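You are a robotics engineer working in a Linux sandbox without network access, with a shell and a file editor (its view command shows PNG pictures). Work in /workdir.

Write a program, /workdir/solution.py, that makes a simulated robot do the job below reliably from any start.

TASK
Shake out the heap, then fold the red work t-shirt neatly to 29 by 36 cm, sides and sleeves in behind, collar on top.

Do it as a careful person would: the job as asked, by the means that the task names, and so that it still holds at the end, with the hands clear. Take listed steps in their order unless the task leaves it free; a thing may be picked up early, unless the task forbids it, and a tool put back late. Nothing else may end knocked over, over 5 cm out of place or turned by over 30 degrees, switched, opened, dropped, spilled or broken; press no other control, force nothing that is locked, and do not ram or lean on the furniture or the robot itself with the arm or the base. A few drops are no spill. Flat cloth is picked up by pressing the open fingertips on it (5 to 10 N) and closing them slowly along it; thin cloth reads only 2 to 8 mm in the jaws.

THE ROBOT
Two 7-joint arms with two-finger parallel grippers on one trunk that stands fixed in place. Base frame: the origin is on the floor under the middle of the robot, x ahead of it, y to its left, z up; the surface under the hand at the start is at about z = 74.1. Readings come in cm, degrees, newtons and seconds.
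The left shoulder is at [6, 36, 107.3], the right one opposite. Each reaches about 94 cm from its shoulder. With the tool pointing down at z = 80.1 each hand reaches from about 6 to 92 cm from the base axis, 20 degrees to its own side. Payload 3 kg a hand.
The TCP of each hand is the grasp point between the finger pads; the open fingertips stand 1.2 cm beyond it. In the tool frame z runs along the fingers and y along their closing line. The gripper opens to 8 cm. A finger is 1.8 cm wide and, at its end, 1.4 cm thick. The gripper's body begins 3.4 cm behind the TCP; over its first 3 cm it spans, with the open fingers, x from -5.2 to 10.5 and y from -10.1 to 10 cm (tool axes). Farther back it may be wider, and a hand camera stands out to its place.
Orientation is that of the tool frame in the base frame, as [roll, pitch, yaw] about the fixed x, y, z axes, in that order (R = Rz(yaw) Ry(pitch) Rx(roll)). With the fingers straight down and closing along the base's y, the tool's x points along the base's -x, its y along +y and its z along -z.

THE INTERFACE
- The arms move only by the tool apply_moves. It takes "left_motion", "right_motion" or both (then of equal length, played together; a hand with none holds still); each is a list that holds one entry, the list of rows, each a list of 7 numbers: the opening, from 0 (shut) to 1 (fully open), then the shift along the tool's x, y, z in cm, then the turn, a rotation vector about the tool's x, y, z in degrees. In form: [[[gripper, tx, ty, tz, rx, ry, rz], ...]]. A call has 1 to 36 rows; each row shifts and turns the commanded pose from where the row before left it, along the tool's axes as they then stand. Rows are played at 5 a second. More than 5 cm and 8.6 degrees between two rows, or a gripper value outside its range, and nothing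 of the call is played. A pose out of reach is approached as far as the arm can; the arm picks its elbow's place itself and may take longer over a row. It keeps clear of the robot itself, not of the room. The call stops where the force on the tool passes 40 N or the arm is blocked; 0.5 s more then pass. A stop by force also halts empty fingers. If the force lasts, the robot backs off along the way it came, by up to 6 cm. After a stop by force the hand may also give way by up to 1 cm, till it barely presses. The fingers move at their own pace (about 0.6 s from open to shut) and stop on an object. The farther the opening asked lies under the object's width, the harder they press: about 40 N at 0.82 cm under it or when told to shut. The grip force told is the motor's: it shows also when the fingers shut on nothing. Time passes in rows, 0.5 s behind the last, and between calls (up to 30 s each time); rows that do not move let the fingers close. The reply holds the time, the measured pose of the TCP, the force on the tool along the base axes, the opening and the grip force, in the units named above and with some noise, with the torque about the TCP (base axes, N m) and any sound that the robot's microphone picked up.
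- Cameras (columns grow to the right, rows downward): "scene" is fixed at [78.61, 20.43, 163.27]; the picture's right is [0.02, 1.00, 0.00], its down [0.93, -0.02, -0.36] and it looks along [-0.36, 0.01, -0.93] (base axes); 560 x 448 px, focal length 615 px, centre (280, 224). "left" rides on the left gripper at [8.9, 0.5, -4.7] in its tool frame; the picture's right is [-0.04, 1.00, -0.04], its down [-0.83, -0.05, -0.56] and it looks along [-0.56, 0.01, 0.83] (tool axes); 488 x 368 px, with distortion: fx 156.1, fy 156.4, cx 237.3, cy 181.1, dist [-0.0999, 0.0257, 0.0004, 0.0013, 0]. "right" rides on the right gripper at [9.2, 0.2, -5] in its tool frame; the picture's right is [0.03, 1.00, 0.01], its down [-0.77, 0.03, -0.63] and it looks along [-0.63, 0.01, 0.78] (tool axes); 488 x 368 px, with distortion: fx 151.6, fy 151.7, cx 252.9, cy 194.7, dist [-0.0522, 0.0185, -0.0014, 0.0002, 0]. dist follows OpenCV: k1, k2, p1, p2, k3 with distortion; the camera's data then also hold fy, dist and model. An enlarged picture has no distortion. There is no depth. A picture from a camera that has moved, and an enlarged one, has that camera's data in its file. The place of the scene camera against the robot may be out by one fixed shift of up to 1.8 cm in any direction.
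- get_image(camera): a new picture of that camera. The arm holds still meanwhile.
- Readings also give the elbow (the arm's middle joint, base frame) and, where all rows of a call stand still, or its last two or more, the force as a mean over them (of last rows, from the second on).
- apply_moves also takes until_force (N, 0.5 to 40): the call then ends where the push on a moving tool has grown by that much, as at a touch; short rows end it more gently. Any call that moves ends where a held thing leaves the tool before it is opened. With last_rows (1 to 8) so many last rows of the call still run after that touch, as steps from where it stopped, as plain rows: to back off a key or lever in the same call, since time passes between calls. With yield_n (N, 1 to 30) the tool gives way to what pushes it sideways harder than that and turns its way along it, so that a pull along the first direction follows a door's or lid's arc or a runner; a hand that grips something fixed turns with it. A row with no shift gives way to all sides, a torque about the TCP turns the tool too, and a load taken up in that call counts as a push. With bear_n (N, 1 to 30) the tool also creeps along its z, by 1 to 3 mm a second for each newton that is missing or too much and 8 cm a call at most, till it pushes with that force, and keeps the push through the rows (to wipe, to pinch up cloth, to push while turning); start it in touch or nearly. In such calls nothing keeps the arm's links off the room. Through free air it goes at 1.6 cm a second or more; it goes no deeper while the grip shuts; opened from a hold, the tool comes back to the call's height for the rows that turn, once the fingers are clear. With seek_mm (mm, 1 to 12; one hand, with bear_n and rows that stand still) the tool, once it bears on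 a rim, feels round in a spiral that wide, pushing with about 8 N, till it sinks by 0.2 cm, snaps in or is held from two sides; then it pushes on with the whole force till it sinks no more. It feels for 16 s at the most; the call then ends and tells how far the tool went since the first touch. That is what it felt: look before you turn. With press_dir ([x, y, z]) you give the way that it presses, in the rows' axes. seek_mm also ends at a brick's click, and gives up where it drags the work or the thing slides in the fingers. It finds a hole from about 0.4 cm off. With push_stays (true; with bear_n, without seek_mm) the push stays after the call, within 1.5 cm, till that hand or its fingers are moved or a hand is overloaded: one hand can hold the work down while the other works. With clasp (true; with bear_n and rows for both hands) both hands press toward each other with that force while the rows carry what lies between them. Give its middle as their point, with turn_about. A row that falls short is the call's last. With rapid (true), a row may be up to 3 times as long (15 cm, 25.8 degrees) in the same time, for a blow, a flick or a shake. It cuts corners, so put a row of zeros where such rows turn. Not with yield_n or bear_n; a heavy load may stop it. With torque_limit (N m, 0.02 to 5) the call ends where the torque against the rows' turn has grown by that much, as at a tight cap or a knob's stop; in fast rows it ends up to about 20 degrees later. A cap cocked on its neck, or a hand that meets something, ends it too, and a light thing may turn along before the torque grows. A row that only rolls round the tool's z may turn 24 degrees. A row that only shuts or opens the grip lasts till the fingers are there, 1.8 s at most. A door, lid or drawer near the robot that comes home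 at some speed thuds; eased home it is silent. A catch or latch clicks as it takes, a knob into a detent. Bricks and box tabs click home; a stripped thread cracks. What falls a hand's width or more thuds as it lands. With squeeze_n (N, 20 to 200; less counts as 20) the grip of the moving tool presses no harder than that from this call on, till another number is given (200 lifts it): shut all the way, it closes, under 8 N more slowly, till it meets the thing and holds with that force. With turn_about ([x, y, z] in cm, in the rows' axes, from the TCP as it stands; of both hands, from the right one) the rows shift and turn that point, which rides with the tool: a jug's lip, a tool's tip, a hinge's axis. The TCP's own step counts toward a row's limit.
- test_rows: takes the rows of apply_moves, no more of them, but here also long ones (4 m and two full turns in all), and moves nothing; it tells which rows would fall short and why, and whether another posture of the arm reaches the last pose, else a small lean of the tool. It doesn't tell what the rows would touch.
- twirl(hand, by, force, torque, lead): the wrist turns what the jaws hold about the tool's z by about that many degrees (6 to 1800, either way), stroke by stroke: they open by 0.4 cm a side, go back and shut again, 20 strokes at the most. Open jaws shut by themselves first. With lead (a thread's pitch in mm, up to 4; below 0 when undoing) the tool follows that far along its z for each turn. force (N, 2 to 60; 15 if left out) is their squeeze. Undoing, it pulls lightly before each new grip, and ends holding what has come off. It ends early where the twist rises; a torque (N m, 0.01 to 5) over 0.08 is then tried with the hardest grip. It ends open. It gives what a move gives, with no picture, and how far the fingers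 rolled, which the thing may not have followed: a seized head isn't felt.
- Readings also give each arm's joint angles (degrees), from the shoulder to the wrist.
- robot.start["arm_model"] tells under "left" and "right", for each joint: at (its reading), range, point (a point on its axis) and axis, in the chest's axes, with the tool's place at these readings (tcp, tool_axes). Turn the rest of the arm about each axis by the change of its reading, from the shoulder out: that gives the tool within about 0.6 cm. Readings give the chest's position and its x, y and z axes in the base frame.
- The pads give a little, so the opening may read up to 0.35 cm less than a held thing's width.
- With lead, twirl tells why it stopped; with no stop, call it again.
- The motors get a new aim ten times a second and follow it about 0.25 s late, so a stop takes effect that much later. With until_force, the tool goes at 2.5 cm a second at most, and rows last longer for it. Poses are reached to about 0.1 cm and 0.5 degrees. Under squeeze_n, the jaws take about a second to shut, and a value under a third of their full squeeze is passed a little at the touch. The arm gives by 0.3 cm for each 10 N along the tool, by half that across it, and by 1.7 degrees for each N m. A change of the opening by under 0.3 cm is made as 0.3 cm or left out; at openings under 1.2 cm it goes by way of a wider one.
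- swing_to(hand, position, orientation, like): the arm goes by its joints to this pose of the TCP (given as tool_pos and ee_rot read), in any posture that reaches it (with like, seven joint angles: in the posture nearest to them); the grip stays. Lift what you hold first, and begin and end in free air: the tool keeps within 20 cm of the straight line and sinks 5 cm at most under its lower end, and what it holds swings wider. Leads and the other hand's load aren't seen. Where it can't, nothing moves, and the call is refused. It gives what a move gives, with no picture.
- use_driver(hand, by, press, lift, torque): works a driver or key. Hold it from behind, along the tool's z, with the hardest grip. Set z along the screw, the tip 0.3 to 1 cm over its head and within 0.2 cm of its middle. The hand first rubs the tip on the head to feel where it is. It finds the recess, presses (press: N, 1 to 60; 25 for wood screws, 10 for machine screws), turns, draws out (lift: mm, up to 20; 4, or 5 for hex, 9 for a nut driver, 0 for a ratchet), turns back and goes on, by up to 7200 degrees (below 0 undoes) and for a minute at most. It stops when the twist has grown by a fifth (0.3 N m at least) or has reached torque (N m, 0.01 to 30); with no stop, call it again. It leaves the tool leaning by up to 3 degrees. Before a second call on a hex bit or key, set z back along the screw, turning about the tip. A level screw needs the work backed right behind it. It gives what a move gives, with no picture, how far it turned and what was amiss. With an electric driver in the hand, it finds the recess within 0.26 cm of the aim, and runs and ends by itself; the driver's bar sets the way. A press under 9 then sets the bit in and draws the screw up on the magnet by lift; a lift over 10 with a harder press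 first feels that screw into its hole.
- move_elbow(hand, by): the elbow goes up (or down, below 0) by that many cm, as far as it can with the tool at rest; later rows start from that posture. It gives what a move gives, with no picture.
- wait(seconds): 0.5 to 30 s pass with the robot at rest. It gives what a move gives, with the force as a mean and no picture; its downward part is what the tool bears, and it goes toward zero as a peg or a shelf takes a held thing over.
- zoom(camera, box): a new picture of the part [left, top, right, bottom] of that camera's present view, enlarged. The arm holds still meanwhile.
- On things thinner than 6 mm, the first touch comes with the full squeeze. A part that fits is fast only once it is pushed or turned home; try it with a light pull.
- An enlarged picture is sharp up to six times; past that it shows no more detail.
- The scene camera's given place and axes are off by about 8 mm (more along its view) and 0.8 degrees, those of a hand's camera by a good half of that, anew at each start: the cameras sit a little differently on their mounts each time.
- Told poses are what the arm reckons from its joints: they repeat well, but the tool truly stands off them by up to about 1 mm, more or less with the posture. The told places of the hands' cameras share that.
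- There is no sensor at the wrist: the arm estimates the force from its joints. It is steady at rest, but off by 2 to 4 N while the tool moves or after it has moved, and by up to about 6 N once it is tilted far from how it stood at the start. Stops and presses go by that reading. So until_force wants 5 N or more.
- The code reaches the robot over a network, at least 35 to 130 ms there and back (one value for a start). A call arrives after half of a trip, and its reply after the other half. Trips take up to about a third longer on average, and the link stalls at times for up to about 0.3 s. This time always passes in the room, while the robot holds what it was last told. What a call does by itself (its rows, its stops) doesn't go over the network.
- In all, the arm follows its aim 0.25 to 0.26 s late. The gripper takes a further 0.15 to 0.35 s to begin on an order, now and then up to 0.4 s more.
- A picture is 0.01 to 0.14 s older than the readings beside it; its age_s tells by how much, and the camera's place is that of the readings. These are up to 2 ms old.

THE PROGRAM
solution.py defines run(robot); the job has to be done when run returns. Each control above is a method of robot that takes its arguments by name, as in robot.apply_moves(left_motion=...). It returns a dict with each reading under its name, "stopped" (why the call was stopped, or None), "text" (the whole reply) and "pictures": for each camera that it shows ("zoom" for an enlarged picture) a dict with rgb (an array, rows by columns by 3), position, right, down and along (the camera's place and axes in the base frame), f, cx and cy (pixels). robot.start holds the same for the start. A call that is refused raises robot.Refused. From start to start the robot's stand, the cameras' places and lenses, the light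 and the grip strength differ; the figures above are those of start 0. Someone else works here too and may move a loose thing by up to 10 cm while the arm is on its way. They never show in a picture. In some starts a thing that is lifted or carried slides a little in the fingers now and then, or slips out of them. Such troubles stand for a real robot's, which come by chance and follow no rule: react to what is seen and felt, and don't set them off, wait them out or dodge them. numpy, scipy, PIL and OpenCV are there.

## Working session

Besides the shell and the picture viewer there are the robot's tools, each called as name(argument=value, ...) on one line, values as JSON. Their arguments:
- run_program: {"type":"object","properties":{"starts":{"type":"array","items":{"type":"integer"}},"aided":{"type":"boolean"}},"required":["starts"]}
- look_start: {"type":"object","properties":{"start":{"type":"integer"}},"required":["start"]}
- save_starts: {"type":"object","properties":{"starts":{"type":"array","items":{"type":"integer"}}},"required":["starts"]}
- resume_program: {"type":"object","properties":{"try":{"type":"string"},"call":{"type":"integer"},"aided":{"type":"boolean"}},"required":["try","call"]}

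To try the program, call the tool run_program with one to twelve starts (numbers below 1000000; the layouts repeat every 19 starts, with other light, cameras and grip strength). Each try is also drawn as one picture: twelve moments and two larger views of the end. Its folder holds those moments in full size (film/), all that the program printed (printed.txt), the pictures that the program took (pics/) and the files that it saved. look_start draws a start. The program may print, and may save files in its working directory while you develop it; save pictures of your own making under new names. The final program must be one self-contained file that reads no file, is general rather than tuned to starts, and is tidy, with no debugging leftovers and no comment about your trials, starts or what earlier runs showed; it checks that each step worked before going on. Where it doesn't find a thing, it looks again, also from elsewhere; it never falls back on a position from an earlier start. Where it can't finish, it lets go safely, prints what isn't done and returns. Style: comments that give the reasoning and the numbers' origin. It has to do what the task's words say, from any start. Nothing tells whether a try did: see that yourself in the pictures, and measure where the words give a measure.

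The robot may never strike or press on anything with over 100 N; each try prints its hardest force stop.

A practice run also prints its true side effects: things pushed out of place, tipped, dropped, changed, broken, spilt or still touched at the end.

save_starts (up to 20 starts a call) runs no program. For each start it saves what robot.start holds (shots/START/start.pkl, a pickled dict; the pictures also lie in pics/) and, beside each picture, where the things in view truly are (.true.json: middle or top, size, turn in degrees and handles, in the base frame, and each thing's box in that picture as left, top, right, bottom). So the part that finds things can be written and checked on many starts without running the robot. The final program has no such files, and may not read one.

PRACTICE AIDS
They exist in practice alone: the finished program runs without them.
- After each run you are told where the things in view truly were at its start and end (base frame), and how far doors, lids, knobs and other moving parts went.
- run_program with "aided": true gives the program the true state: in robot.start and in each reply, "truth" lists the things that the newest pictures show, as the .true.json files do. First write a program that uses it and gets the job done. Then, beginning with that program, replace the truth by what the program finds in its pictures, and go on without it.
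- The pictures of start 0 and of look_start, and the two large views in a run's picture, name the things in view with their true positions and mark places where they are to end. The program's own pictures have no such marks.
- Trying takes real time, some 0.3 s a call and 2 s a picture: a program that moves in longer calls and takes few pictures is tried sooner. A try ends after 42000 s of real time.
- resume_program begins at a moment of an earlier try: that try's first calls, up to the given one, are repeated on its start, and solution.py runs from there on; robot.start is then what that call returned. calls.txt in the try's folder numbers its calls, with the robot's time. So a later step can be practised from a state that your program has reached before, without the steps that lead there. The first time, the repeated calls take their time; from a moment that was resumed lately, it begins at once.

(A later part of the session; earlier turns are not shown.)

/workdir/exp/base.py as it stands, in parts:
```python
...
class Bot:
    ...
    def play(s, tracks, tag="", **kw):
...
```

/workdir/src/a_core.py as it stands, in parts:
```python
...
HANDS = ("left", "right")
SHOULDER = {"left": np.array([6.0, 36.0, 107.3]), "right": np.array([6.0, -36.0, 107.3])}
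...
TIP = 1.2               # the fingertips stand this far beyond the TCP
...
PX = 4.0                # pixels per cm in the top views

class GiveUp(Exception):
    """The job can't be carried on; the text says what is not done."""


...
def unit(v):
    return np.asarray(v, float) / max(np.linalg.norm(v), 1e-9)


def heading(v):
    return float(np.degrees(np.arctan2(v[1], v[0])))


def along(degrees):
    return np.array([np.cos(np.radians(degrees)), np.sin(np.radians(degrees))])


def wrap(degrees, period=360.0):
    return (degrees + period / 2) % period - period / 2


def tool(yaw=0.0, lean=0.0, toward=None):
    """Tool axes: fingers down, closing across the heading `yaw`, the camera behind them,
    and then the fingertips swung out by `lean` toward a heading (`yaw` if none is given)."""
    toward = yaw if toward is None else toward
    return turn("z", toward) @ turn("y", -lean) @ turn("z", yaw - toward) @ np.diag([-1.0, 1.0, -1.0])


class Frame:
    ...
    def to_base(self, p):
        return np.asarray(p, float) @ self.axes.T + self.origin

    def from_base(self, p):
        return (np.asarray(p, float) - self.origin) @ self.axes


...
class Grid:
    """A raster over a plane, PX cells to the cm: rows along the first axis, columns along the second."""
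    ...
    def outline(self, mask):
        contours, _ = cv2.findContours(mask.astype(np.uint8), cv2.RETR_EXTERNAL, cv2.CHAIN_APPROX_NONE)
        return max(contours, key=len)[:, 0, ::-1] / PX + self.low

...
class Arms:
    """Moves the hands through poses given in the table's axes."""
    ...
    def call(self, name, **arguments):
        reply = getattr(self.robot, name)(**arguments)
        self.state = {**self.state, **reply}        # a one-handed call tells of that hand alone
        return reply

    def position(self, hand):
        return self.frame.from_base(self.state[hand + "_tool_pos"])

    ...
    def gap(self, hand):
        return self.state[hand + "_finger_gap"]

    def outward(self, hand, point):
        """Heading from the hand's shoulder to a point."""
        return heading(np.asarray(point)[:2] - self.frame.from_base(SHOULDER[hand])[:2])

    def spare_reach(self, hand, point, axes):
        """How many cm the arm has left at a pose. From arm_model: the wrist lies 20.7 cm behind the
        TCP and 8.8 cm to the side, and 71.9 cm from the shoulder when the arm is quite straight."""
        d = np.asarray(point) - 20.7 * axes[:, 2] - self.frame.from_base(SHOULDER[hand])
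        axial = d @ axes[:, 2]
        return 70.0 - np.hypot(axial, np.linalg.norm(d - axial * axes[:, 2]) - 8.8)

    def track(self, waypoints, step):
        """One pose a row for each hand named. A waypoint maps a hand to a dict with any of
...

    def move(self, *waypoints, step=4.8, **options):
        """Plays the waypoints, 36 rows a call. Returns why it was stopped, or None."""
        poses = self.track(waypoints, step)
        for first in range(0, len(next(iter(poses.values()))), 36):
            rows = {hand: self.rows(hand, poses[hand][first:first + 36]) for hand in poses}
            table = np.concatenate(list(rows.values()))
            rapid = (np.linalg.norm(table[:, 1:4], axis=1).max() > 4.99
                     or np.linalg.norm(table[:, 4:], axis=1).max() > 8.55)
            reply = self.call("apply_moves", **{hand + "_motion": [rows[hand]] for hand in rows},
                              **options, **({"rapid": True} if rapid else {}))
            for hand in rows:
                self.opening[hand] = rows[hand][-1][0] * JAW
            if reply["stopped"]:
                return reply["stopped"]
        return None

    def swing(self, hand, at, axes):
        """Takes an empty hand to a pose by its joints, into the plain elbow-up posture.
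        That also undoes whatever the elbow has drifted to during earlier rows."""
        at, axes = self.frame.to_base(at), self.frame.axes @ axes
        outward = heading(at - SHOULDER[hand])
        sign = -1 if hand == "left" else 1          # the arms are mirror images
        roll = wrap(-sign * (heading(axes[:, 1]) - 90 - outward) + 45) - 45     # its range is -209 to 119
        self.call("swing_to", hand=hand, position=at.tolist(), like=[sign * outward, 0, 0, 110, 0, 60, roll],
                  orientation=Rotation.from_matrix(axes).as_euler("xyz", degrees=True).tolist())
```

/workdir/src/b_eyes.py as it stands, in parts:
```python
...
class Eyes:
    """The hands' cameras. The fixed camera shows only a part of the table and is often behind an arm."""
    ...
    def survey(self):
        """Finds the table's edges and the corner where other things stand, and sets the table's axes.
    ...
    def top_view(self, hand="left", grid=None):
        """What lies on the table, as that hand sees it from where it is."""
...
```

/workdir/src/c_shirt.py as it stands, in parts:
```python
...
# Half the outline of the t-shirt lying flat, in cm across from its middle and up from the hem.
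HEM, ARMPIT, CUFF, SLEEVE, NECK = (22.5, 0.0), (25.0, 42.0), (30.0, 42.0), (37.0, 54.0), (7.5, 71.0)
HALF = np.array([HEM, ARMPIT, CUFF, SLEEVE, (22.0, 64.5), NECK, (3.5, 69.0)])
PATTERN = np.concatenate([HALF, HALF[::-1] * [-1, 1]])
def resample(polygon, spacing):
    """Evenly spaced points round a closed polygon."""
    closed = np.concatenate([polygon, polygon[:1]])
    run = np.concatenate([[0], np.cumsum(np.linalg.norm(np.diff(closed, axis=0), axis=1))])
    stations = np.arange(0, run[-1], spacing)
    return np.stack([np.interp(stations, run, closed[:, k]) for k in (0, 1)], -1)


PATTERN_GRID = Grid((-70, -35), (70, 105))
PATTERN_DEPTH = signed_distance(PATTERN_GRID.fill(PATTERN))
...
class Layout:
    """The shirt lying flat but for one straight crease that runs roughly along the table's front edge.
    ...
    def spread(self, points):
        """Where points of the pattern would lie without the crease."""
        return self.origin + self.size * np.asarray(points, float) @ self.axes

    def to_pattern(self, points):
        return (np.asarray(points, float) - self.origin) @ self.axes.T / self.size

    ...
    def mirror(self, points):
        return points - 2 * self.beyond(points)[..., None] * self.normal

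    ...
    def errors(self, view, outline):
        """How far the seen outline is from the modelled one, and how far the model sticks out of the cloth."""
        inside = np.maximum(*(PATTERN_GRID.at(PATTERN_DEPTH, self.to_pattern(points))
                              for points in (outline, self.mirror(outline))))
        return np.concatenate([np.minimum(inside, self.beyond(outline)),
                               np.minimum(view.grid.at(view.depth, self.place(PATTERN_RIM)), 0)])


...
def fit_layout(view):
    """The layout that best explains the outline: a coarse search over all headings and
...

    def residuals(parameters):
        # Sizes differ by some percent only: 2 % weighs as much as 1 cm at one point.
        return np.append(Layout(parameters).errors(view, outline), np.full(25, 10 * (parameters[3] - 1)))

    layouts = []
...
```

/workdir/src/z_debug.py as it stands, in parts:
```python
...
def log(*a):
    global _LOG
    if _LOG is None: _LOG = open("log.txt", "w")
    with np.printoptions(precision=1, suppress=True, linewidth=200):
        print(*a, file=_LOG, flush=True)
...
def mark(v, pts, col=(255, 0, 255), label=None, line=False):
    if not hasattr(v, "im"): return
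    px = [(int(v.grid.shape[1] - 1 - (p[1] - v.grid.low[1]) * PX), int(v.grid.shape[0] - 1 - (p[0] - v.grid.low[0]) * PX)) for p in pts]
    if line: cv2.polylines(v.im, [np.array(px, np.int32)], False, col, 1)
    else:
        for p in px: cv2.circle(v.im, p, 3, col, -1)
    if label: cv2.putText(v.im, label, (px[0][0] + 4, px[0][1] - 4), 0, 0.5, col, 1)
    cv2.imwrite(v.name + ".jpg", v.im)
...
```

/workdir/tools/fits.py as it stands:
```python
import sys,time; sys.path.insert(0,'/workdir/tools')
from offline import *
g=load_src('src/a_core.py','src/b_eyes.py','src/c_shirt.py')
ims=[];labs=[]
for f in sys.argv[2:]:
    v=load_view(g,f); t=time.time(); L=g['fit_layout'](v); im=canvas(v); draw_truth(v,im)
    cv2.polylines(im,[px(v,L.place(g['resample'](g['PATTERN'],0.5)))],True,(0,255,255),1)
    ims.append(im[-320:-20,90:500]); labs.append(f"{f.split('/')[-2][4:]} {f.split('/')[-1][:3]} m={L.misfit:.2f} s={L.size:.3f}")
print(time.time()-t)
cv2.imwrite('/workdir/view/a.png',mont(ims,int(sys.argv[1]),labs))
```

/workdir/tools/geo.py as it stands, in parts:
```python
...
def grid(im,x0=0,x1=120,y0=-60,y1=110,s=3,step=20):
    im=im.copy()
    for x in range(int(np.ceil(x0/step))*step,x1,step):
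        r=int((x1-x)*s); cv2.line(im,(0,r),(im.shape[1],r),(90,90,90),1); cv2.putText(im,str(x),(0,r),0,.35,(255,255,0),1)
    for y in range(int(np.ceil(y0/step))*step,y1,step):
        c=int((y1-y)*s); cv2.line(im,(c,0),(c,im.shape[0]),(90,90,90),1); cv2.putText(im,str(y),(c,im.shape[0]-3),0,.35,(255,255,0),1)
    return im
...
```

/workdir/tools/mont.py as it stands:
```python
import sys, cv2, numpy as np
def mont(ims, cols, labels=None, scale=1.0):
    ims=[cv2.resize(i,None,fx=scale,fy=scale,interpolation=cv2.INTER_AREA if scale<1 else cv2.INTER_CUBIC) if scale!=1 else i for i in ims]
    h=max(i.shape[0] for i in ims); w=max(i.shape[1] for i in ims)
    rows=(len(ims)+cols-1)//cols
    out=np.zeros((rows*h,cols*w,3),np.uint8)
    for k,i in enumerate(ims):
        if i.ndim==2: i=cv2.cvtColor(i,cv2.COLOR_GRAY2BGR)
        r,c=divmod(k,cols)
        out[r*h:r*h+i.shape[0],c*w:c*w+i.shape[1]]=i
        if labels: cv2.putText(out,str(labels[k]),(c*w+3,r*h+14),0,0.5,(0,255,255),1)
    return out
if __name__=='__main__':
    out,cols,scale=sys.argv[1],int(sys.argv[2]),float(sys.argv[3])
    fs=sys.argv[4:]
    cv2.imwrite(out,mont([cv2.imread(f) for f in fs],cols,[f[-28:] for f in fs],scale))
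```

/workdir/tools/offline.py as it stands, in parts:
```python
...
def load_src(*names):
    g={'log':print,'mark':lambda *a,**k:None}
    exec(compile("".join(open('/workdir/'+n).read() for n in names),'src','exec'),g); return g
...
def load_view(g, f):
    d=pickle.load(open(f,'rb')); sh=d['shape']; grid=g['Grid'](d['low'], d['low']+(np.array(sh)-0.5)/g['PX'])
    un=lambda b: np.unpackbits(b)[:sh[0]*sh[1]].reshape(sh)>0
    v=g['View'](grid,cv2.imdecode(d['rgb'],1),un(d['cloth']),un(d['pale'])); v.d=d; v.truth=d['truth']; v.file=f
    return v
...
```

View /workdir/view/a.png

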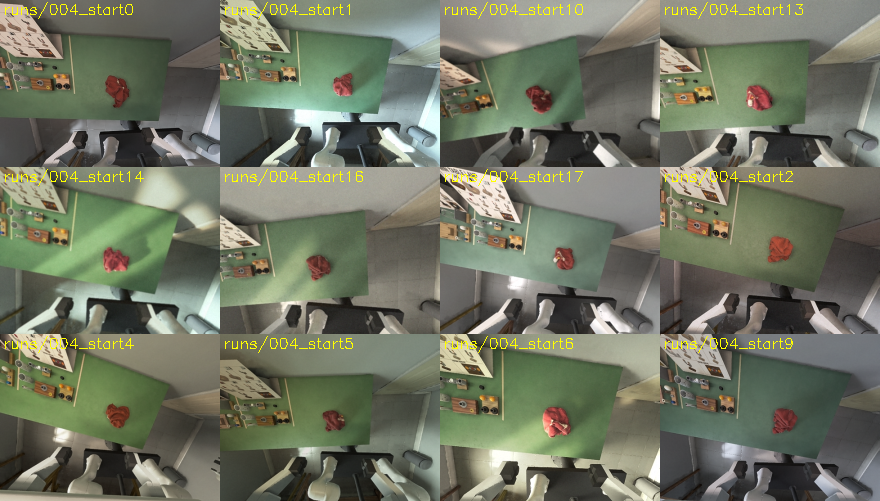

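```bash
cd /workdir && python - <<'EOF'
import re
s=open('src/a_core.py').read()
s=s.replace('''class GiveUp(Exception):
    """The job can't be carried on; the text says what is not done."""
''','''class Mishap(Exception):
    """A step went wrong: the hands let go, and a new look decides how to go on."""
''')
old=s[s.index('    def move(self'):s.index('    def swing(self')]
new='''    def play(self, *waypoints, step=4.8, **options):
        """Plays the waypoints, 36 rows a call. Returns why they ended early, or None."""
        poses = self.track(waypoints, step)
        for first in range(0, len(next(iter(poses.values()))), 36):
            part = {hand: poses[hand][first:first + 36] for hand in poses}
            rows = {hand: self.rows(hand, part[hand]) for hand in part}
            table = np.concatenate(list(rows.values()))
            rapid = (np.linalg.norm(table[:, 1:4], axis=1).max() > 4.99
                     or np.linalg.norm(table[:, 4:], axis=1).max() > 8.55)
            reply = self.call("apply_moves", **{hand + "_motion": [rows[hand]] for hand in rows},
                              **options, **({"rapid": True} if rapid else {}))
            for hand in part:
                self.opening[hand] = part[hand][-1][2]
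            if reply["stopped"]:
                return reply["stopped"]
            # A row out of reach ends a two-handed call without a stop. Pressing calls leave their line by design.
            if "bear_n" not in options and any(np.linalg.norm(part[hand][-1][0] - self.position(hand)) > 2.5 for hand in part):
                return "a hand fell short of its aim"
        return None

    def move(self, *waypoints, **options):
        """Plays waypoints that have to be reached."""
        why = self.play(*waypoints, **options)
        if why:
            raise Mishap(why)

'''
s=s.replace(old,new)
s=s.replace('''    def outward(self, hand, point):
        """Heading from the hand's shoulder to a point."""
        return heading(np.asarray(point)[:2] - self.frame.from_base(SHOULDER[hand])[:2])
''','''    def shoulder(self, hand):
        return self.frame.from_base(SHOULDER[hand])

    def outward(self, hand, point):
        """Heading from the hand's shoulder to a point."""
        return heading(np.asarray(point)[:2] - self.shoulder(hand)[:2])
''').replace("20.7 * axes[:, 2] - self.frame.from_base(SHOULDER[hand])","20.7 * axes[:, 2] - self.shoulder(hand)")
open('src/a_core.py','w').write(s)

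s=open('src/c_shirt.py').read()
s=s.replace('(22.5, 0.0), (25.0, 42.0), (30.0, 42.0), (37.0, 54.0), (7.5, 71.0)','(22.0, 0.0), (24.5, 40.5), (28.5, 40.5), (36.0, 52.0), (7.5, 70.0)').replace('(22.0, 64.5), NECK, (3.5, 69.0)','(22.0, 63.5), NECK, (3.5, 68.0)')
s=s.replace('''    def residuals(parameters):
        # Sizes differ by some percent only: 2 % weighs as much as 1 cm at one point.
        return np.append(Layout(parameters).errors(view, outline), np.full(25, 10 * (parameters[3] - 1)))
''','''    def residuals(parameters):
        # Sizes differ by some percent only. Many small terms keep the robust loss from discounting that.
        return np.append(Layout(parameters).errors(view, outline), np.full(100, 7 * (parameters[3] - 1)))
''')
open('src/c_shirt.py','w').write(s)
EOF
cat > src/d_job.py <<'EOF'


# ---------------------------------------------------------------- handling cloth

PINCH = 5.0         # opening for a pinch: it gathers a pleat half as high, about the length of the pads
HOLDING = 0.08      # least gap that tells of cloth in the jaws: empty they read 0.0, two layers 0.35
RAPID = 14.5        # cm a row for shakes; the interface allows 15


def tip(view, direction, near=None, inset=3.5):
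    """Where to pinch the cloth's outermost point in a direction (within 7 cm of a place, if one
    is given), and the heading from that point into the cloth."""
    points = view.points if near is None else view.points[np.linalg.norm(view.points - near, axis=1) < 7]
    if len(points) == 0:
        raise Mishap("there is no cloth where a corner should lie")
    end = points[np.argmax(points @ direction)]
    inward = unit(view.points[np.linalg.norm(view.points - end, axis=1) < 7].mean(0) - end)
    return end + inset * inward, heading(inward)


class Hands:
    """Pinching, carrying and letting go of cloth."""

    def __init__(self, arms, eyes):
        self.arms, self.eyes = arms, eyes

    def grip_axes(self, hand, point, yaw):
        """Tool axes for a pinch that closes across the heading yaw, or None if the point is out of reach.
        Far out the tool has to lean, by 20 degrees at most for its camera's sake, and so to turn outward."""
        out = self.arms.outward(hand, point)
        for lean, share in ((0, 1), (5, 1), (10, 1), (15, 1), (20, 1), (20, 0.6), (20, 0.3), (20, 0)):
            axes = tool(out + share * wrap(yaw - out, 180), lean)
            if self.arms.spare_reach(hand, [*point, TIP], axes) > 0:
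                return axes
        return None

    def carry(self, hand, point):
        """The pose in which a hand holds cloth at a point: the higher and farther, the more it leans out."""
        out = self.arms.outward(hand, point)
        for lean in np.arange(np.clip(point[2] - 28, 0, 75), 91, 5):
            if self.arms.spare_reach(hand, point, tool(out, lean)) > 2:
                break
        return dict(at=np.array(point, float), axes=tool(out, lean))

    def both(self, points, **pace):
        return {**{hand: self.carry(hand, point) for hand, point in points.items()}, **pace}

    def reaches(self, points):
        return all(self.arms.spare_reach(hand, point, self.carry(hand, point)["axes"]) > 1 for hand, point in points.items())

    def pinch(self, grips):
        """Presses the open fingertips on the cloth and closes them along it. grips: hand -> (point, axes)."""
        arms = self.arms

        def above(distance):
            return {hand: dict(at=[*point, TIP] - distance * axes[:, 2], opening=PINCH) for hand, (point, axes) in grips.items()}

        for hand, (point, axes) in grips.items():
            arms.swing(hand, above(5)[hand]["at"] + [*(-5 * along(arms.outward(hand, point))), 20], axes)
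        arms.move(above(9))
        arms.play(above(0.7))
        stopped = arms.play({**{hand: {} for hand in grips}, "rows": 2},
                            *({hand: dict(opening=opening) for hand in grips} for opening in np.linspace(PINCH, 0, 4)[1:]),
                            bear_n=6)
        if stopped:     # the cloth has bunched under a fingertip: ease off and finish closing
            arms.play({hand: dict(at=arms.position(hand) + [0, 0, 0.1], opening=0) for hand in grips}, {"rows": 3})
        self.check_hold(grips)

    def check_hold(self, hands):
        for hand in hands:
            if self.arms.gap(hand) < HOLDING:
                raise Mishap(f"the {hand} hand holds no cloth")

    def release(self, hands):
        """Opens the fingers where they are and lifts them clear."""
        arms = self.arms
        arms.play({hand: dict(opening=PINCH + 1) for hand in hands})
        arms.play({hand: dict(at=arms.position(hand) - 4 * arms.axes(hand)[:, 2]) for hand in hands},
                  {**{hand: dict(at=[*arms.position(hand)[:2], 24]) for hand in hands}, "step": 10})

    def shake(self, pose):
        """Waypoints for two quick jerks down and up again; each pauses for a row, or its corner would be cut."""
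        return [{**{hand: dict(at=pose[hand]["at"] - [0, 0, drop]) for hand in HANDS if hand in pose}, "step": RAPID}
                for drop in (12, 12, 0, 0, 12, 12, 0, 0)]


def drape(ends, ahead, lifted, tension=0.01):
    """Where the hands are when so many cm of cloth hang from the nearer grip and the rest lies in place.
    ends: where the grips would lie with the cloth flat. The cloth hangs in a catenary, whose
    parameter is its pull along the table, told as a length of cloth of that weight."""
    nearest = min(end @ ahead for end in ends.values())
    points = {}
    for hand, end in ends.items():
        free = max(lifted - (end @ ahead - nearest), 0)
        points[hand] = np.array([*(end + ahead * (free - tension * np.arcsinh(free / tension))),
                                 TIP + 0.6 + np.hypot(free, tension) - tension])
    return points


# ---------------------------------------------------------------- the job

WIDTH, LENGTH = 29.0, 36.0
HEM_GRIP, SLEEVE_GRIP = np.array(HEM) + [-2.5, 2.5], np.array(SLEEVE) + [-3.5, 0.5]


class Job:
    def __init__(self, robot):
        self.arms = Arms(robot)
        self.eyes = Eyes(self.arms)
        self.hands = Hands(self.arms, self.eyes)
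        self.spot = None        # where the shirt is to lie for folding
        self.opened = False     # whether it has lain spread out
        self.folds = 0

    def park(self):
        frame = self.arms.frame
        if np.linalg.norm(frame.to_base(self.arms.position("right")) - [40, -52, 112]) > 2:
            self.arms.swing("right", frame.from_base([40, -52, 112]), frame.axes.T @ tool(80, 62))

    def look(self):
        self.park()
        self.arms.swing("left", [31, 48, 64], tool(180, 22, 0))
        return self.eyes.top_view()

    def prepare(self):
        arms = self.arms
        self.park()
        arms.swing("left", [60, 27, 66], tool(180, 22, 0))
        if not self.eyes.survey():
            raise Mishap("no shirt")
        spot = [16, 80]
        arms.swing("left", [*spot, 22], tool(0))
        arms.move({"left": dict(at=[*spot, 3.5])})
        arms.play({"left": dict(at=[*spot, -1.5])}, step=0.3, until_force=6)
        arms.frame.origin[2] += arms.position("left")[2] - TIP
        arms.move({"left": dict(at=[*spot, 22])})
        self.spot = self.choose_spot()
        log("TABLE", arms.frame.origin, heading(arms.frame.axes[:, 0]), self.eyes.deep, self.eyes.clutter, "spot", self.spot.parameters[:3])

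    def choose_spot(self):
        """The place for the spread shirt (hem to the right) that leaves the most room everywhere."""
        arms = self.arms

        def room(spot):
            def spare(hand, point, lean):
                point = spot.spread(point)
                return arms.spare_reach(hand, [*point, TIP], tool(arms.outward(hand, point), lean))
            margins = [spot.spread([(-WIDTH / 2, 0), (-WIDTH / 2, NECK[1])])[:, 0].min() - 1,
                       spot.spread(PATTERN)[:, 1].min() - 3,
                       self.eyes.clutter[1] - 4 - spot.spread(PATTERN)[:, 1].max(),
                       spare("left", SLEEVE_GRIP, 20), spare("right", HEM_GRIP, 10), spare("left", (0, 0), 0),
                       np.linalg.norm(spot.spread((-23, SLEEVE_GRIP[1])) - arms.shoulder("left")[:2]) - 24]
            return -np.sum(np.exp(-np.array(margins)))
        return max((Layout([x, y, angle, 1, -100, 0]) for x in range(14, 36) for y in range(4, 24, 2) for angle in range(75, 106, 3)), key=room)

    def rope(self, point, yaw):
        """Shakes the shirt out from one pinch and lays it along the table. Keeps hold if it hung long."""
        arms, hands = self.arms, self.hands
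        hands.pinch({"left": (point, hands.grip_axes("left", point, yaw))})
        shoulder = arms.shoulder("left")
        top = np.array([24, max(shoulder[1] - np.sqrt(max(61 ** 2 - (24 - shoulder[0]) ** 2, 0)), 14), 92])
        pose = hands.both({"left": top}, step=10)
        start = arms.position("left")
        arms.move({"left": dict(at=start + [0, 0, 4])}, hands.both({"left": [*(0.4 * start + 0.6 * top)[:2], 45]}, step=10),
                  pose, *hands.shake(pose))
        hands.check_hold(["left"])
        hanging = self.eyes.hanging("right", "left")
        length = np.clip(top[2] - hanging[:, 2].min(), 35, 82) if len(hanging) else 70
        run = min(length, 110 - top[1])
        log("  HANG", top, "L", round(length, 1))
        arms.move(hands.both({"left": [*top[:2], length]}), hands.both({"left": [16, top[1] + run + 1, 4]}), step=8)
        hands.check_hold(["left"])
        return length

    def hang_out(self, ends, ahead, depth):
        """Lifts the shirt between both hands, shakes it, and swings it out so that its lower edge lands far back."""
        arms, hands = self.arms, self.hands
        push = np.array([*ahead, 0])

        def hung(height, shift):
            points = drape(ends, ahead, height)
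            return {hand: point + (shift - height) * push for hand, point in points.items()}
        out = next((shift for shift in range(int(depth) - 4, 30, -2)
                    if hands.reaches(hung(depth + 4, shift)) and hands.reaches(hung(depth - 22, shift))), 30)
        back = max(out - 33, 20)
        pose = hands.both(hung(depth + 8, back), step=9)
        arms.move({hand: dict(at=arms.position(hand) - 4 * arms.axes(hand)[:, 2]) for hand in HANDS},
                  hands.both(hung(35, back), step=8), pose, *hands.shake(pose))
        hands.check_hold(HANDS)
        log("  FLING", back, out)
        arms.move(hands.both(hung(depth + 4, out), step=11.5), hands.both(hung(depth - 22, out), step=13.5))

    def stretch(self):
        """Takes the rope's tail with the right hand and lays the shirt out between the two grips."""
        arms, hands = self.arms, self.hands
        arms.swing("right", [14, 16, 42], tool(45))
        view = self.eyes.top_view("right", Grid((-12, -12), (60, 80)))
        point, yaw = tip(view, np.array([0, -1.0]), inset=3.0)
        mark(view, [point])
        axes = hands.grip_axes("right", point, yaw)
        if axes is None or min(point) < 1.5:
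            raise Mishap("the shirt's tail is out of reach")
        hands.pinch({"right": (point, axes)})
        span = np.linalg.norm(arms.position("left") - arms.position("right"))
        ends = {"right": np.array([4.0, 13.0]), "left": np.array([4.0, 13.0 + span])}
        self.hang_out(ends, along(0), 52)
        arms.move(hands.both(drape(ends, along(0), 1)), step=7)
        hands.release(HANDS)

    def lay_by_side(self, grips, span, fold):
        """Lays the shirt on its spot by the hem corner and the sleeve of one side, which turns it over."""
        arms, hands, spot = self.arms, self.hands, self.spot
        hands.pinch(grips)
        ahead = spot.axes[0]
        hem = spot.spread(HEM_GRIP * [-1, 1])
        ends = {"right": hem, "left": hem + span * unit(spot.spread(SLEEVE_GRIP * [-1, 1]) - hem)}
        self.hang_out(ends, ahead, SLEEVE_GRIP[0] + SLEEVE[0])
        arms.move(hands.both(drape(ends, ahead, 50, 32)), step=7)
        hands.check_hold(HANDS)
        if not fold:
            low = drape(ends, ahead, 0)
            low["left"] = [*arms.position("left")[:2], 9]
            arms.move(hands.both(low), step=7)
        else:
            self.fold_over(ends, spot.spread((-WIDTH / 2, 0)), ahead, (80, 105, 130, 155, 180), 0)
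        hands.release(HANDS)

    def fold_over(self, ends, hinge, direction, angles, lean):
        """Carries the grips from their ends over a fold line through the hinge point, on flattened half circles."""
        waypoints = []
        for angle in angles:
            waypoint = {}
            for hand, end in ends.items():
                radius = (hinge - end) @ direction
                at = [*(end + direction * radius * (1 - along(angle)[0])), TIP + 0.9 + 0.75 * radius * along(angle)[1]]
                first = Rotation.from_matrix(self.arms.axes(hand))
                last = Rotation.from_matrix(tool(self.arms.outward(hand, at), lean))
                waypoint[hand] = dict(at=at, axes=(first * Rotation.from_rotvec((first.inv() * last).as_rotvec() * angle / 180)).as_matrix())
            waypoints.append(waypoint)
        self.arms.move(*waypoints, step=4)
        self.hands.check_hold(ends)

    def exposed(self, view, layout, point):
        """Whether a point of the pattern lies on seen cloth, with no other part of the shirt over or under it."""
        flat = layout.spread(point)
        twin = layout.to_pattern(layout.mirror(flat))
        alone = PATTERN_GRID.at(PATTERN_DEPTH, twin)[0] < -3 or np.linalg.norm(twin - point) < 12
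        return alone and view.grid.at(view.depth, layout.place(point))[0] > -1

    def corner_grip(self, view, layout, corner, grip):
        """Pinch point and heading at the seen corner nearest to one of the pattern."""
        place = layout.place(corner)
        near = view.points[np.linalg.norm(view.points - layout.place(grip), axis=1) < 9]
        return tip(view, unit(place - near.mean(0)), place)

    def side_grips(self, view, layout):
        """Grips on the hem corner (right hand) and the sleeve (left hand) of one side, or None."""
        for side in ([1, 1], [-1, 1]):
            grips = {}
            for hand, corner, grip in (("right", HEM, HEM_GRIP), ("left", SLEEVE, SLEEVE_GRIP)):
                if self.exposed(view, layout, grip * side):
                    point, yaw = self.corner_grip(view, layout, np.multiply(corner, side), grip * side)
                    axes = self.hands.grip_axes(hand, point, yaw)
                    if axes is not None and min(point) > 1.5:
                        grips[hand] = point, axes
            if len(grips) == 2 and 44 < np.linalg.norm(grips["left"][0] - grips["right"][0]) < 58 and grips["left"][0][1] > grips["right"][0][1]:
                return grips
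        return None

    def loose_grip(self, view, layout):
        """Where to pick the shirt up for a shake: by a sleeve if one can be told, else by the thinnest tip."""
        options = []
        if layout.misfit < 0.7 and view.area > 1500:
            options = [self.corner_grip(view, layout, np.multiply(SLEEVE, side), SLEEVE_GRIP * side)
                       for side in ([1, 1], [-1, 1]) if self.exposed(view, layout, SLEEVE_GRIP * side)]
        tips = [tip(view, along(angle), inset=3.0) for angle in range(0, 360, 10)]
        options += sorted(tips, key=lambda option: np.sum(np.linalg.norm(view.points - option[0], axis=1) < 9))
        for point, yaw in options:
            if min(point) > 1.5 and self.hands.grip_axes("left", point, yaw) is not None:
                return point, yaw
        raise Mishap("no part of the shirt is in reach")

    def far_fold(self, layout, grips):
        self.hands.pinch(grips)
        ends = {hand: grips[hand][0] for hand in grips}
        self.fold_over(ends, layout.normal * (layout.offset + WIDTH), -layout.normal, range(30, 181, 30), 20)
        self.hands.release(HANDS)

    def half_fold(self, view):
        arms, hands = self.arms, self.hands
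        middle, axis, width, length = box(view)
        axis = axis * np.sign(axis[1])
        grip = middle + axis * (length / 2 - 5.5)
        yaw = heading(-axis)
        hands.pinch({"left": (grip, tool(yaw, 0))})
        radius = length / 2 - 5.5
        path = [(0, 3, 0), (6, 8, 0), (15, 11, -5), (2 * radius - 15, 11, -25), (2 * radius - 5, 7, -35), (2 * radius, 3.2, -38)]
        arms.move(*({"left": dict(at=[*(grip - axis * run), height], axes=tool(yaw, lean))} for run, height, lean in path), step=4.8)
        hands.check_hold(["left"])
        hands.release(["left"])

    def step(self):
        """Looks at the shirt and does what comes next. Returns True when the job is done."""
        view = self.look()
        folds, self.folds = self.folds, 0
        log("  BOX", folds, *box(view), "fill", round(view.area / np.prod(box(view)[2:]), 2))
        if folds == 3:
            return True
        if folds == 2:
            self.half_fold(view)
            self.folds = 3
            return False
        layout = fit_layout(view)
        mark(view, layout.place(resample(PATTERN, 0.5)), (255, 255, 0), line=True)
        grips = self.side_grips(view, layout) if layout.misfit < 0.9 and view.area > 1500 else None
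        face_up = view.pale.sum() > 30 * PX ** 2
        log("  FIT", layout.parameters, "misfit", round(layout.misfit, 2), "grips", grips and [g[0] for g in grips.values()], "face_up", face_up)
        if grips is None:
            point, yaw = self.loose_grip(view, layout)
            mark(view, [point])
            log("ACT rope")
            if self.rope(point, yaw) > 60:
                log("ACT stretch")
                self.stretch()
            else:
                self.hands.release(["left"])
            return False
        mark(view, [g[0] for g in grips.values()])
        if folds == 1 and not face_up:
            log("ACT far_fold")
            self.far_fold(layout, grips)
            self.folds = 2
            return False
        self.opened |= view.area > 2700
        span = np.linalg.norm(grips["left"][0] - grips["right"][0])
        fold = bool(self.opened and face_up and view.area > 2500)
        log("ACT side", "fold" if fold else "open", round(span, 1))
        self.lay_by_side(grips, span, fold)
        self.folds = int(fold)
        return False

    def let_go(self):
        """Lowers whatever the hands hold onto the free part of the table, and opens them."""
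        arms, hands = self.arms, self.hands
        holding = [hand for hand in HANDS if HOLDING < arms.gap(hand) < 2 and arms.position(hand)[2] > 12]
        if holding:
            places = {"left": [22, 62, 8], "right": [18, 22, 8]}
            arms.play(hands.both({hand: [*places[hand][:2], max(arms.position(hand)[2], 45)] for hand in holding}),
                      hands.both({hand: places[hand] for hand in holding}), step=7)
        for hand in HANDS:
            if arms.gap(hand) < 4 or arms.position(hand)[2] < 15:
                hands.release([hand])


def box(view):
    """The smallest rectangle round the cloth: its middle, its long axis, its width and its length."""
    middle, (a, b), angle = cv2.minAreaRect(view.grid.outline(view.cloth).astype(np.float32))
    return np.array(middle), along(angle if a > b else angle + 90), min(a, b), max(a, b)


def run(robot):
    job = Job(robot)
    job.prepare()
    for _ in range(8):
        try:
            if job.step():
                return
        except (Mishap, robot.Refused) as trouble:
            log("MISHAP", trouble)
            job.let_go()
        if _time.time() - _T0 > 2700: break
    job.look()
EOF
cat > build.sh <<'EOF'
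#!/bin/sh
cd /workdir && cat src/a_core.py src/b_eyes.py src/c_shirt.py src/d_job.py "$@" src/z_debug.py > solution.py && python -m py_compile solution.py
EOF
chmod +x build.sh && ./build.sh && python tools/fits.py 3 $(for s in 0 1 4 5 9 13 14 16; do ls runs/004_start$s/v05*.pkl; done)
```

```text
0.22338604927062988
```

View /workdir/view/a.png

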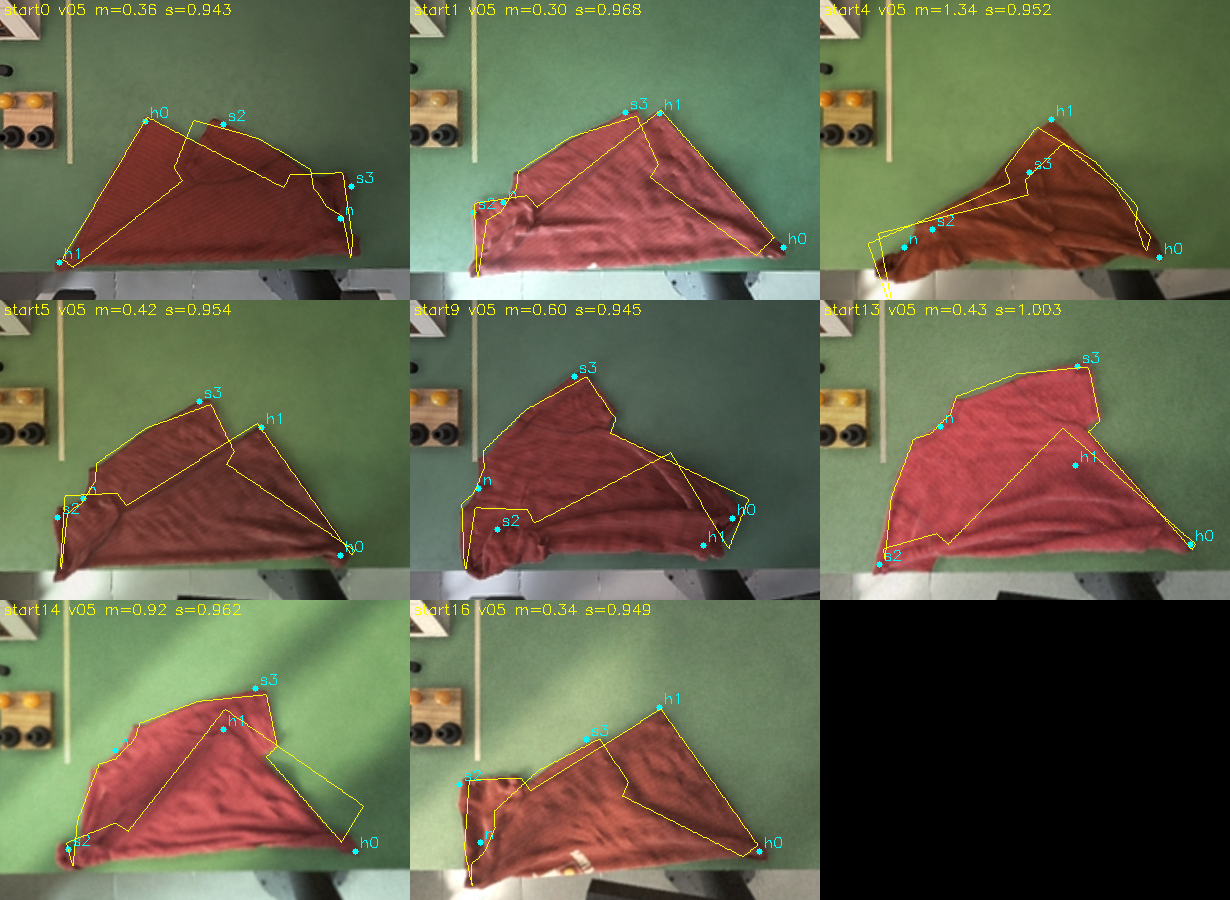

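```bash
cd /workdir && cat > tools/mock.py <<'EOF'
"""Kinematic dry run: python tools/mock.py view.pkl[:folds[:opened]] ..."""
import sys,time; sys.path.insert(0,'/workdir/tools')
from offline import *
from scipy.spatial.transform import Rotation as Rot
g=load_src('src/a_core.py','src/b_eyes.py','src/c_shirt.py','src/d_job.py')
np.set_printoptions(precision=1,suppress=True,linewidth=200)
VERB='-v' in sys.argv
class R:
    class Refused(Exception): pass
    def __init__(s):
        s.start=pickle.load(open('/workdir/shots/0/start.pkl','rb')); s.s={k:v for k,v in s.start.items() if k!='pictures'}; s.s['stopped']=None
    def swing_to(s,hand,position,orientation,like=None):
        s.s[hand+'_tool_pos']=position; s.s[hand+'_ee_rot']=orientation; return dict(s.s)
    def wait(s,**k): return dict(s.s)
    def apply_moves(s,**k):
        for h in ('left','right'):
            if h+'_motion' in k:
                p=np.array(s.s[h+'_tool_pos'],float); M=g['turn']('xyz',s.s[h+'_ee_rot']); sp=[];near=[]
                for r in k[h+'_motion'][0]:
                    f=3 if k.get('rapid') else 1
                    assert np.linalg.norm(r[1:4])<=5*f and np.linalg.norm(r[4:])<=8.6*f and 0<=r[0]<=1,r
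                    p=p+M@r[1:4]; M=M@Rot.from_rotvec(r[4:],degrees=True).as_matrix()
                    a=s.arms; q=a.frame.from_base(p); sp.append(a.spare_reach(h,q,a.frame.axes.T@M)); near.append(np.linalg.norm((q-a.shoulder(h))[:2]))
                s.s[h+'_tool_pos']=p.tolist(); s.s[h+'_ee_rot']=Rot.from_matrix(M).as_euler('xyz',degrees=True).tolist(); s.s[h+'_finger_gap']=max(r[0]*8,0.35)
                if VERB or min(sp)<0 or min(near)<24: print('   ',h[0],len(sp),q,'lean %.0f'%np.degrees(np.arccos(min(1,-M[2,2]))),'spare %.1f near %.0f'%(min(sp),min(near)))
        return dict(s.s)
for arg in sys.argv[1:]:
    if arg=='-v': continue
    f,*st=arg.split(':'); v=load_view(g,f); r=R(); job=g['Job'](r); r.arms=job.arms
    job.arms.frame=g['Frame'](v.d['origin'],g['heading'](v.d['axes'][:,0])); e=job.eyes
    e.deep,e.clutter,e.grid=v.d['deep'],np.array([29,94.]),v.grid
    e.top_view=lambda *a,**k: v
    e.hanging=lambda *a: np.array([[0,0,15.]])
    t=time.time(); job.spot=job.choose_spot(); print(f,'spot',job.spot.parameters[:3],'sh',job.arms.shoulder('left')[:2],job.arms.shoulder('right')[:2],round(time.time()-t,1))
    if st: job.folds=int(st[0]); job.opened=len(st)>1
    try: job.step()
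    except g['Mishap'] as m: print('MISHAP',m); job.let_go()
EOF
python tools/mock.py -v runs/004_start13/v05*.pkl runs/004_start10/v03*.pkl; python tools/mock.py runs/004_start{0,2,4,9,17}/v05*.pkl $(ls runs/004_start13/v05*.pkl):1 $(ls runs/004_start13/v03*.pkl):2
```

```text
runs/004_start13/v05_c53.pkl spot [20. 14. 84.] sh [-20.2  51.8] [-29.6 -19.6] 0.3
  BOX 0 [26.6 55.9] [-0.1  1. ] 49.61773681640625 79.81271362304688 fill 0.62
  FIT [-11.3  29.   44.9   1.    5.9   1.9] misfit 0.43 grips [array([ 7.2, 17.8]), array([49.3, 42.1])] face_up False
ACT side open 48.7
    l 4 [49.3 42.1 10.2] lean 0 spare 8.5 near 66
    r 4 [ 7.2 17.8 10.2] lean 0 spare 26.3 near 49
    l 2 [49.3 42.1  1.9] lean 0 spare 7.6 near 70
    r 2 [ 7.2 17.8  1.9] lean 0 spare 24.9 near 52
    l 5 [49.3 42.1  1.9] lean 0 spare 7.6 near 70
    r 5 [ 7.2 17.8  1.9] lean 0 spare 24.9 near 52
    l 20 [22.4 63.6 78.3] lean 50 spare 8.2 near 44
    r 20 [17.4 16.8 66. ] lean 38 spare 11.4 near 52
  FLING 29 62
    l 6 [55.2 60.2 48.3] lean 20 spare 2.2 near 55
    r 6 [50.3 13.3 36. ] lean 38 spare 1.6 near 68
    l 8 [ 4.2 65.5 29.2] lean 1 spare 7.9 near 28
    r 8 [ 6.5 17.9 19.3] lean 0 spare 5.9 near 52
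    l 3 [ 4.2 65.5  9. ] lean 0 spare 49.0 near 28
    r 3 [ 0.9 18.5  1.8] lean 0 spare 27.9 near 49
    l 1 [ 4.2 65.5  9. ] lean 0 spare 50.3 near 28
    r 1 [ 0.9 18.5  1.8] lean 0 spare 28.4 near 49
    l 3 [ 4.2 65.5 24. ] lean 0 spare 47.9 near 28
    r 3 [ 0.9 18.5 24. ] lean 0 spare 28.6 near 49
runs/004_start10/v03_c30.pkl spot [19. 12. 78.] sh [-17.4  51.5] [-33.6 -18.7] 0.3
  BOX 0 [11.8 60.4] [-0.2  1. ] 19.11692237854004 70.36339569091797 fill 0.71
  FIT [  6.7  33.5 112.8   0.9   0.4  -4.2] misfit 2.05 grips None face_up True
ACT rope
    l 4 [11.6 93.1 10.2] lean 0 spare 28.1 near 47
    l 2 [11.6 93.1  1.9] lean 0 spare 26.7 near 51
    l 5 [11.6 93.1  1.9] lean 0 spare 26.7 near 51
    l 22 [24. 14. 92.] lean 69 spare 3.5 near 35
  HANG [24 14 92] L 77.0
    l 16 [16. 92.  4.] lean 0 spare 6.5 near 37
ACT stretch
    r 4 [10.9 27.7 10.2] lean 0 spare 14.5 near 61
    r 2 [10.9 27.7  1.9] lean 0 spare 13.4 near 64
    r 5 [10.9 27.7  1.9] lean 0 spare 13.4 near 64
    l 17 [23.9 77.5 61.8] lean 34 spare 19.7 near 49
    r 17 [23.9 13.  61.8] lean 34 spare 8.2 near 64
  FLING 20 44
    l 6 [47.9 77.5 31.8] lean 4 spare 5.5 near 56
    r 6 [47.9 13.  31.8] lean 44 spare 1.6 near 73
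    l 8 [ 4.9 77.5  2.8] lean 0 spare 12.8 near 34
    r 8 [ 4.9 13.   2.8] lean 0 spare 7.1 near 50
    l 1 [ 4.9 77.5  2.8] lean 0 spare 42.6 near 34
    r 1 [ 4.9 13.   2.8] lean 0 spare 27.7 near 50
    l 3 [ 4.9 77.5 24. ] lean 0 spare 42.3 near 34
    r 3 [ 4.9 13.  24. ] lean 0 spare 27.5 near 50
runs/004_start0/v05_c53.pkl spot [19. 12. 90.] sh [-28.9  51.8] [-22.6 -19.9] 0.4
  BOX 0 [20.3 56.3] [-0.  1.] 37.198486328125 76.1660385131836 fill 0.67
  FIT [-18.   79.9 304.7   0.9   4.1   1.9] misfit 0.36 grips None face_up False
ACT rope
  HANG [24.  21.3 92. ] L 77.0
ACT stretch
  FLING 20 44
runs/004_start2/v05_c53.pkl spot [17.  6. 90.] sh [-32.2  49.8] [-20.9 -21.3] 0.3
  BOX 0 [38.5 54.7] [-0.2  1. ] 19.806495666503906 65.31736755371094 fill 0.7
  FIT [-15.4  45.7  10.6   0.9  33.6   2.3] misfit 1.89 grips None face_up False
ACT rope
  HANG [24.  26.1 92. ] L 77.0
ACT stretch
  FLING 20 38
runs/004_start4/v05_c53.pkl spot [19. 14. 90.] sh [-28.6  54.2] [-15.5 -16.6] 0.3
  BOX 0 [ 3.3 57.9] [-0.6  0.8] 43.89604949951172 60.15778350830078 fill 0.52
  FIT [-11.   88.8 280.9   1.   11.8  15.2] misfit 1.34 grips None face_up False
ACT rope
  HANG [24.  23.3 92. ] L 77.0
ACT stretch
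  FLING 20 46
runs/004_start9/v05_c53.pkl spot [18. 12. 90.] sh [-29.9  53.3] [-16.1 -17.3] 0.3
  BOX 0 [25.4 60.6] [-0.1  1. ] 49.22391128540039 71.19412231445312 fill 0.59
  FIT [-1.2 30.4 68.1  0.9  7.8  4.5] misfit 0.6 grips [array([14.6, 27.5]), array([46.3, 64.6])] face_up False
ACT side open 48.8
  FLING 31 64
runs/004_start17/v05_c53.pkl spot [21. 16. 90.] sh [-26.   54.4] [-16.  -16.9] 0.3
  BOX 0 [24.2 25.5] [-1.  0.] 27.0 47.0 fill 0.7
  FIT [-11.3  -6.3 374.2   1.   16.6  51.6] misfit 2.14 grips None face_up False
ACT rope
  HANG [24.  19.5 92. ] L 77.0
ACT stretch
  FLING 20 46
runs/004_start13/v05_c53.pkl spot [20. 14. 84.] sh [-20.2  51.8] [-29.6 -19.6] 0.3
  BOX 1 [26.6 55.9] [-0.1  1. ] 49.61773681640625 79.81271362304688 fill 0.62
  FIT [-11.3  29.   44.9   1.    5.9   1.9] misfit 0.43 grips [array([ 7.2, 17.8]), array([49.3, 42.1])] face_up False
ACT far_fold
    r 22 [61.5 19.6  2.1] lean 20 spare -15.3 near 53
    r 1 [61.5 19.6  2.1] lean 20 spare -15.3 near 99
    r 3 [61.5 19.6 24. ] lean 20 spare -14.1 near 98
runs/004_start13/v03_c30.pkl spot [20. 14. 84.] sh [-20.2  51.8] [-29.6 -19.6] 0.3
  BOX 2 [ 9.7 56.8] [-0.3  0.9] 36.92637634277344 69.18204498291016 fill 0.59
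```

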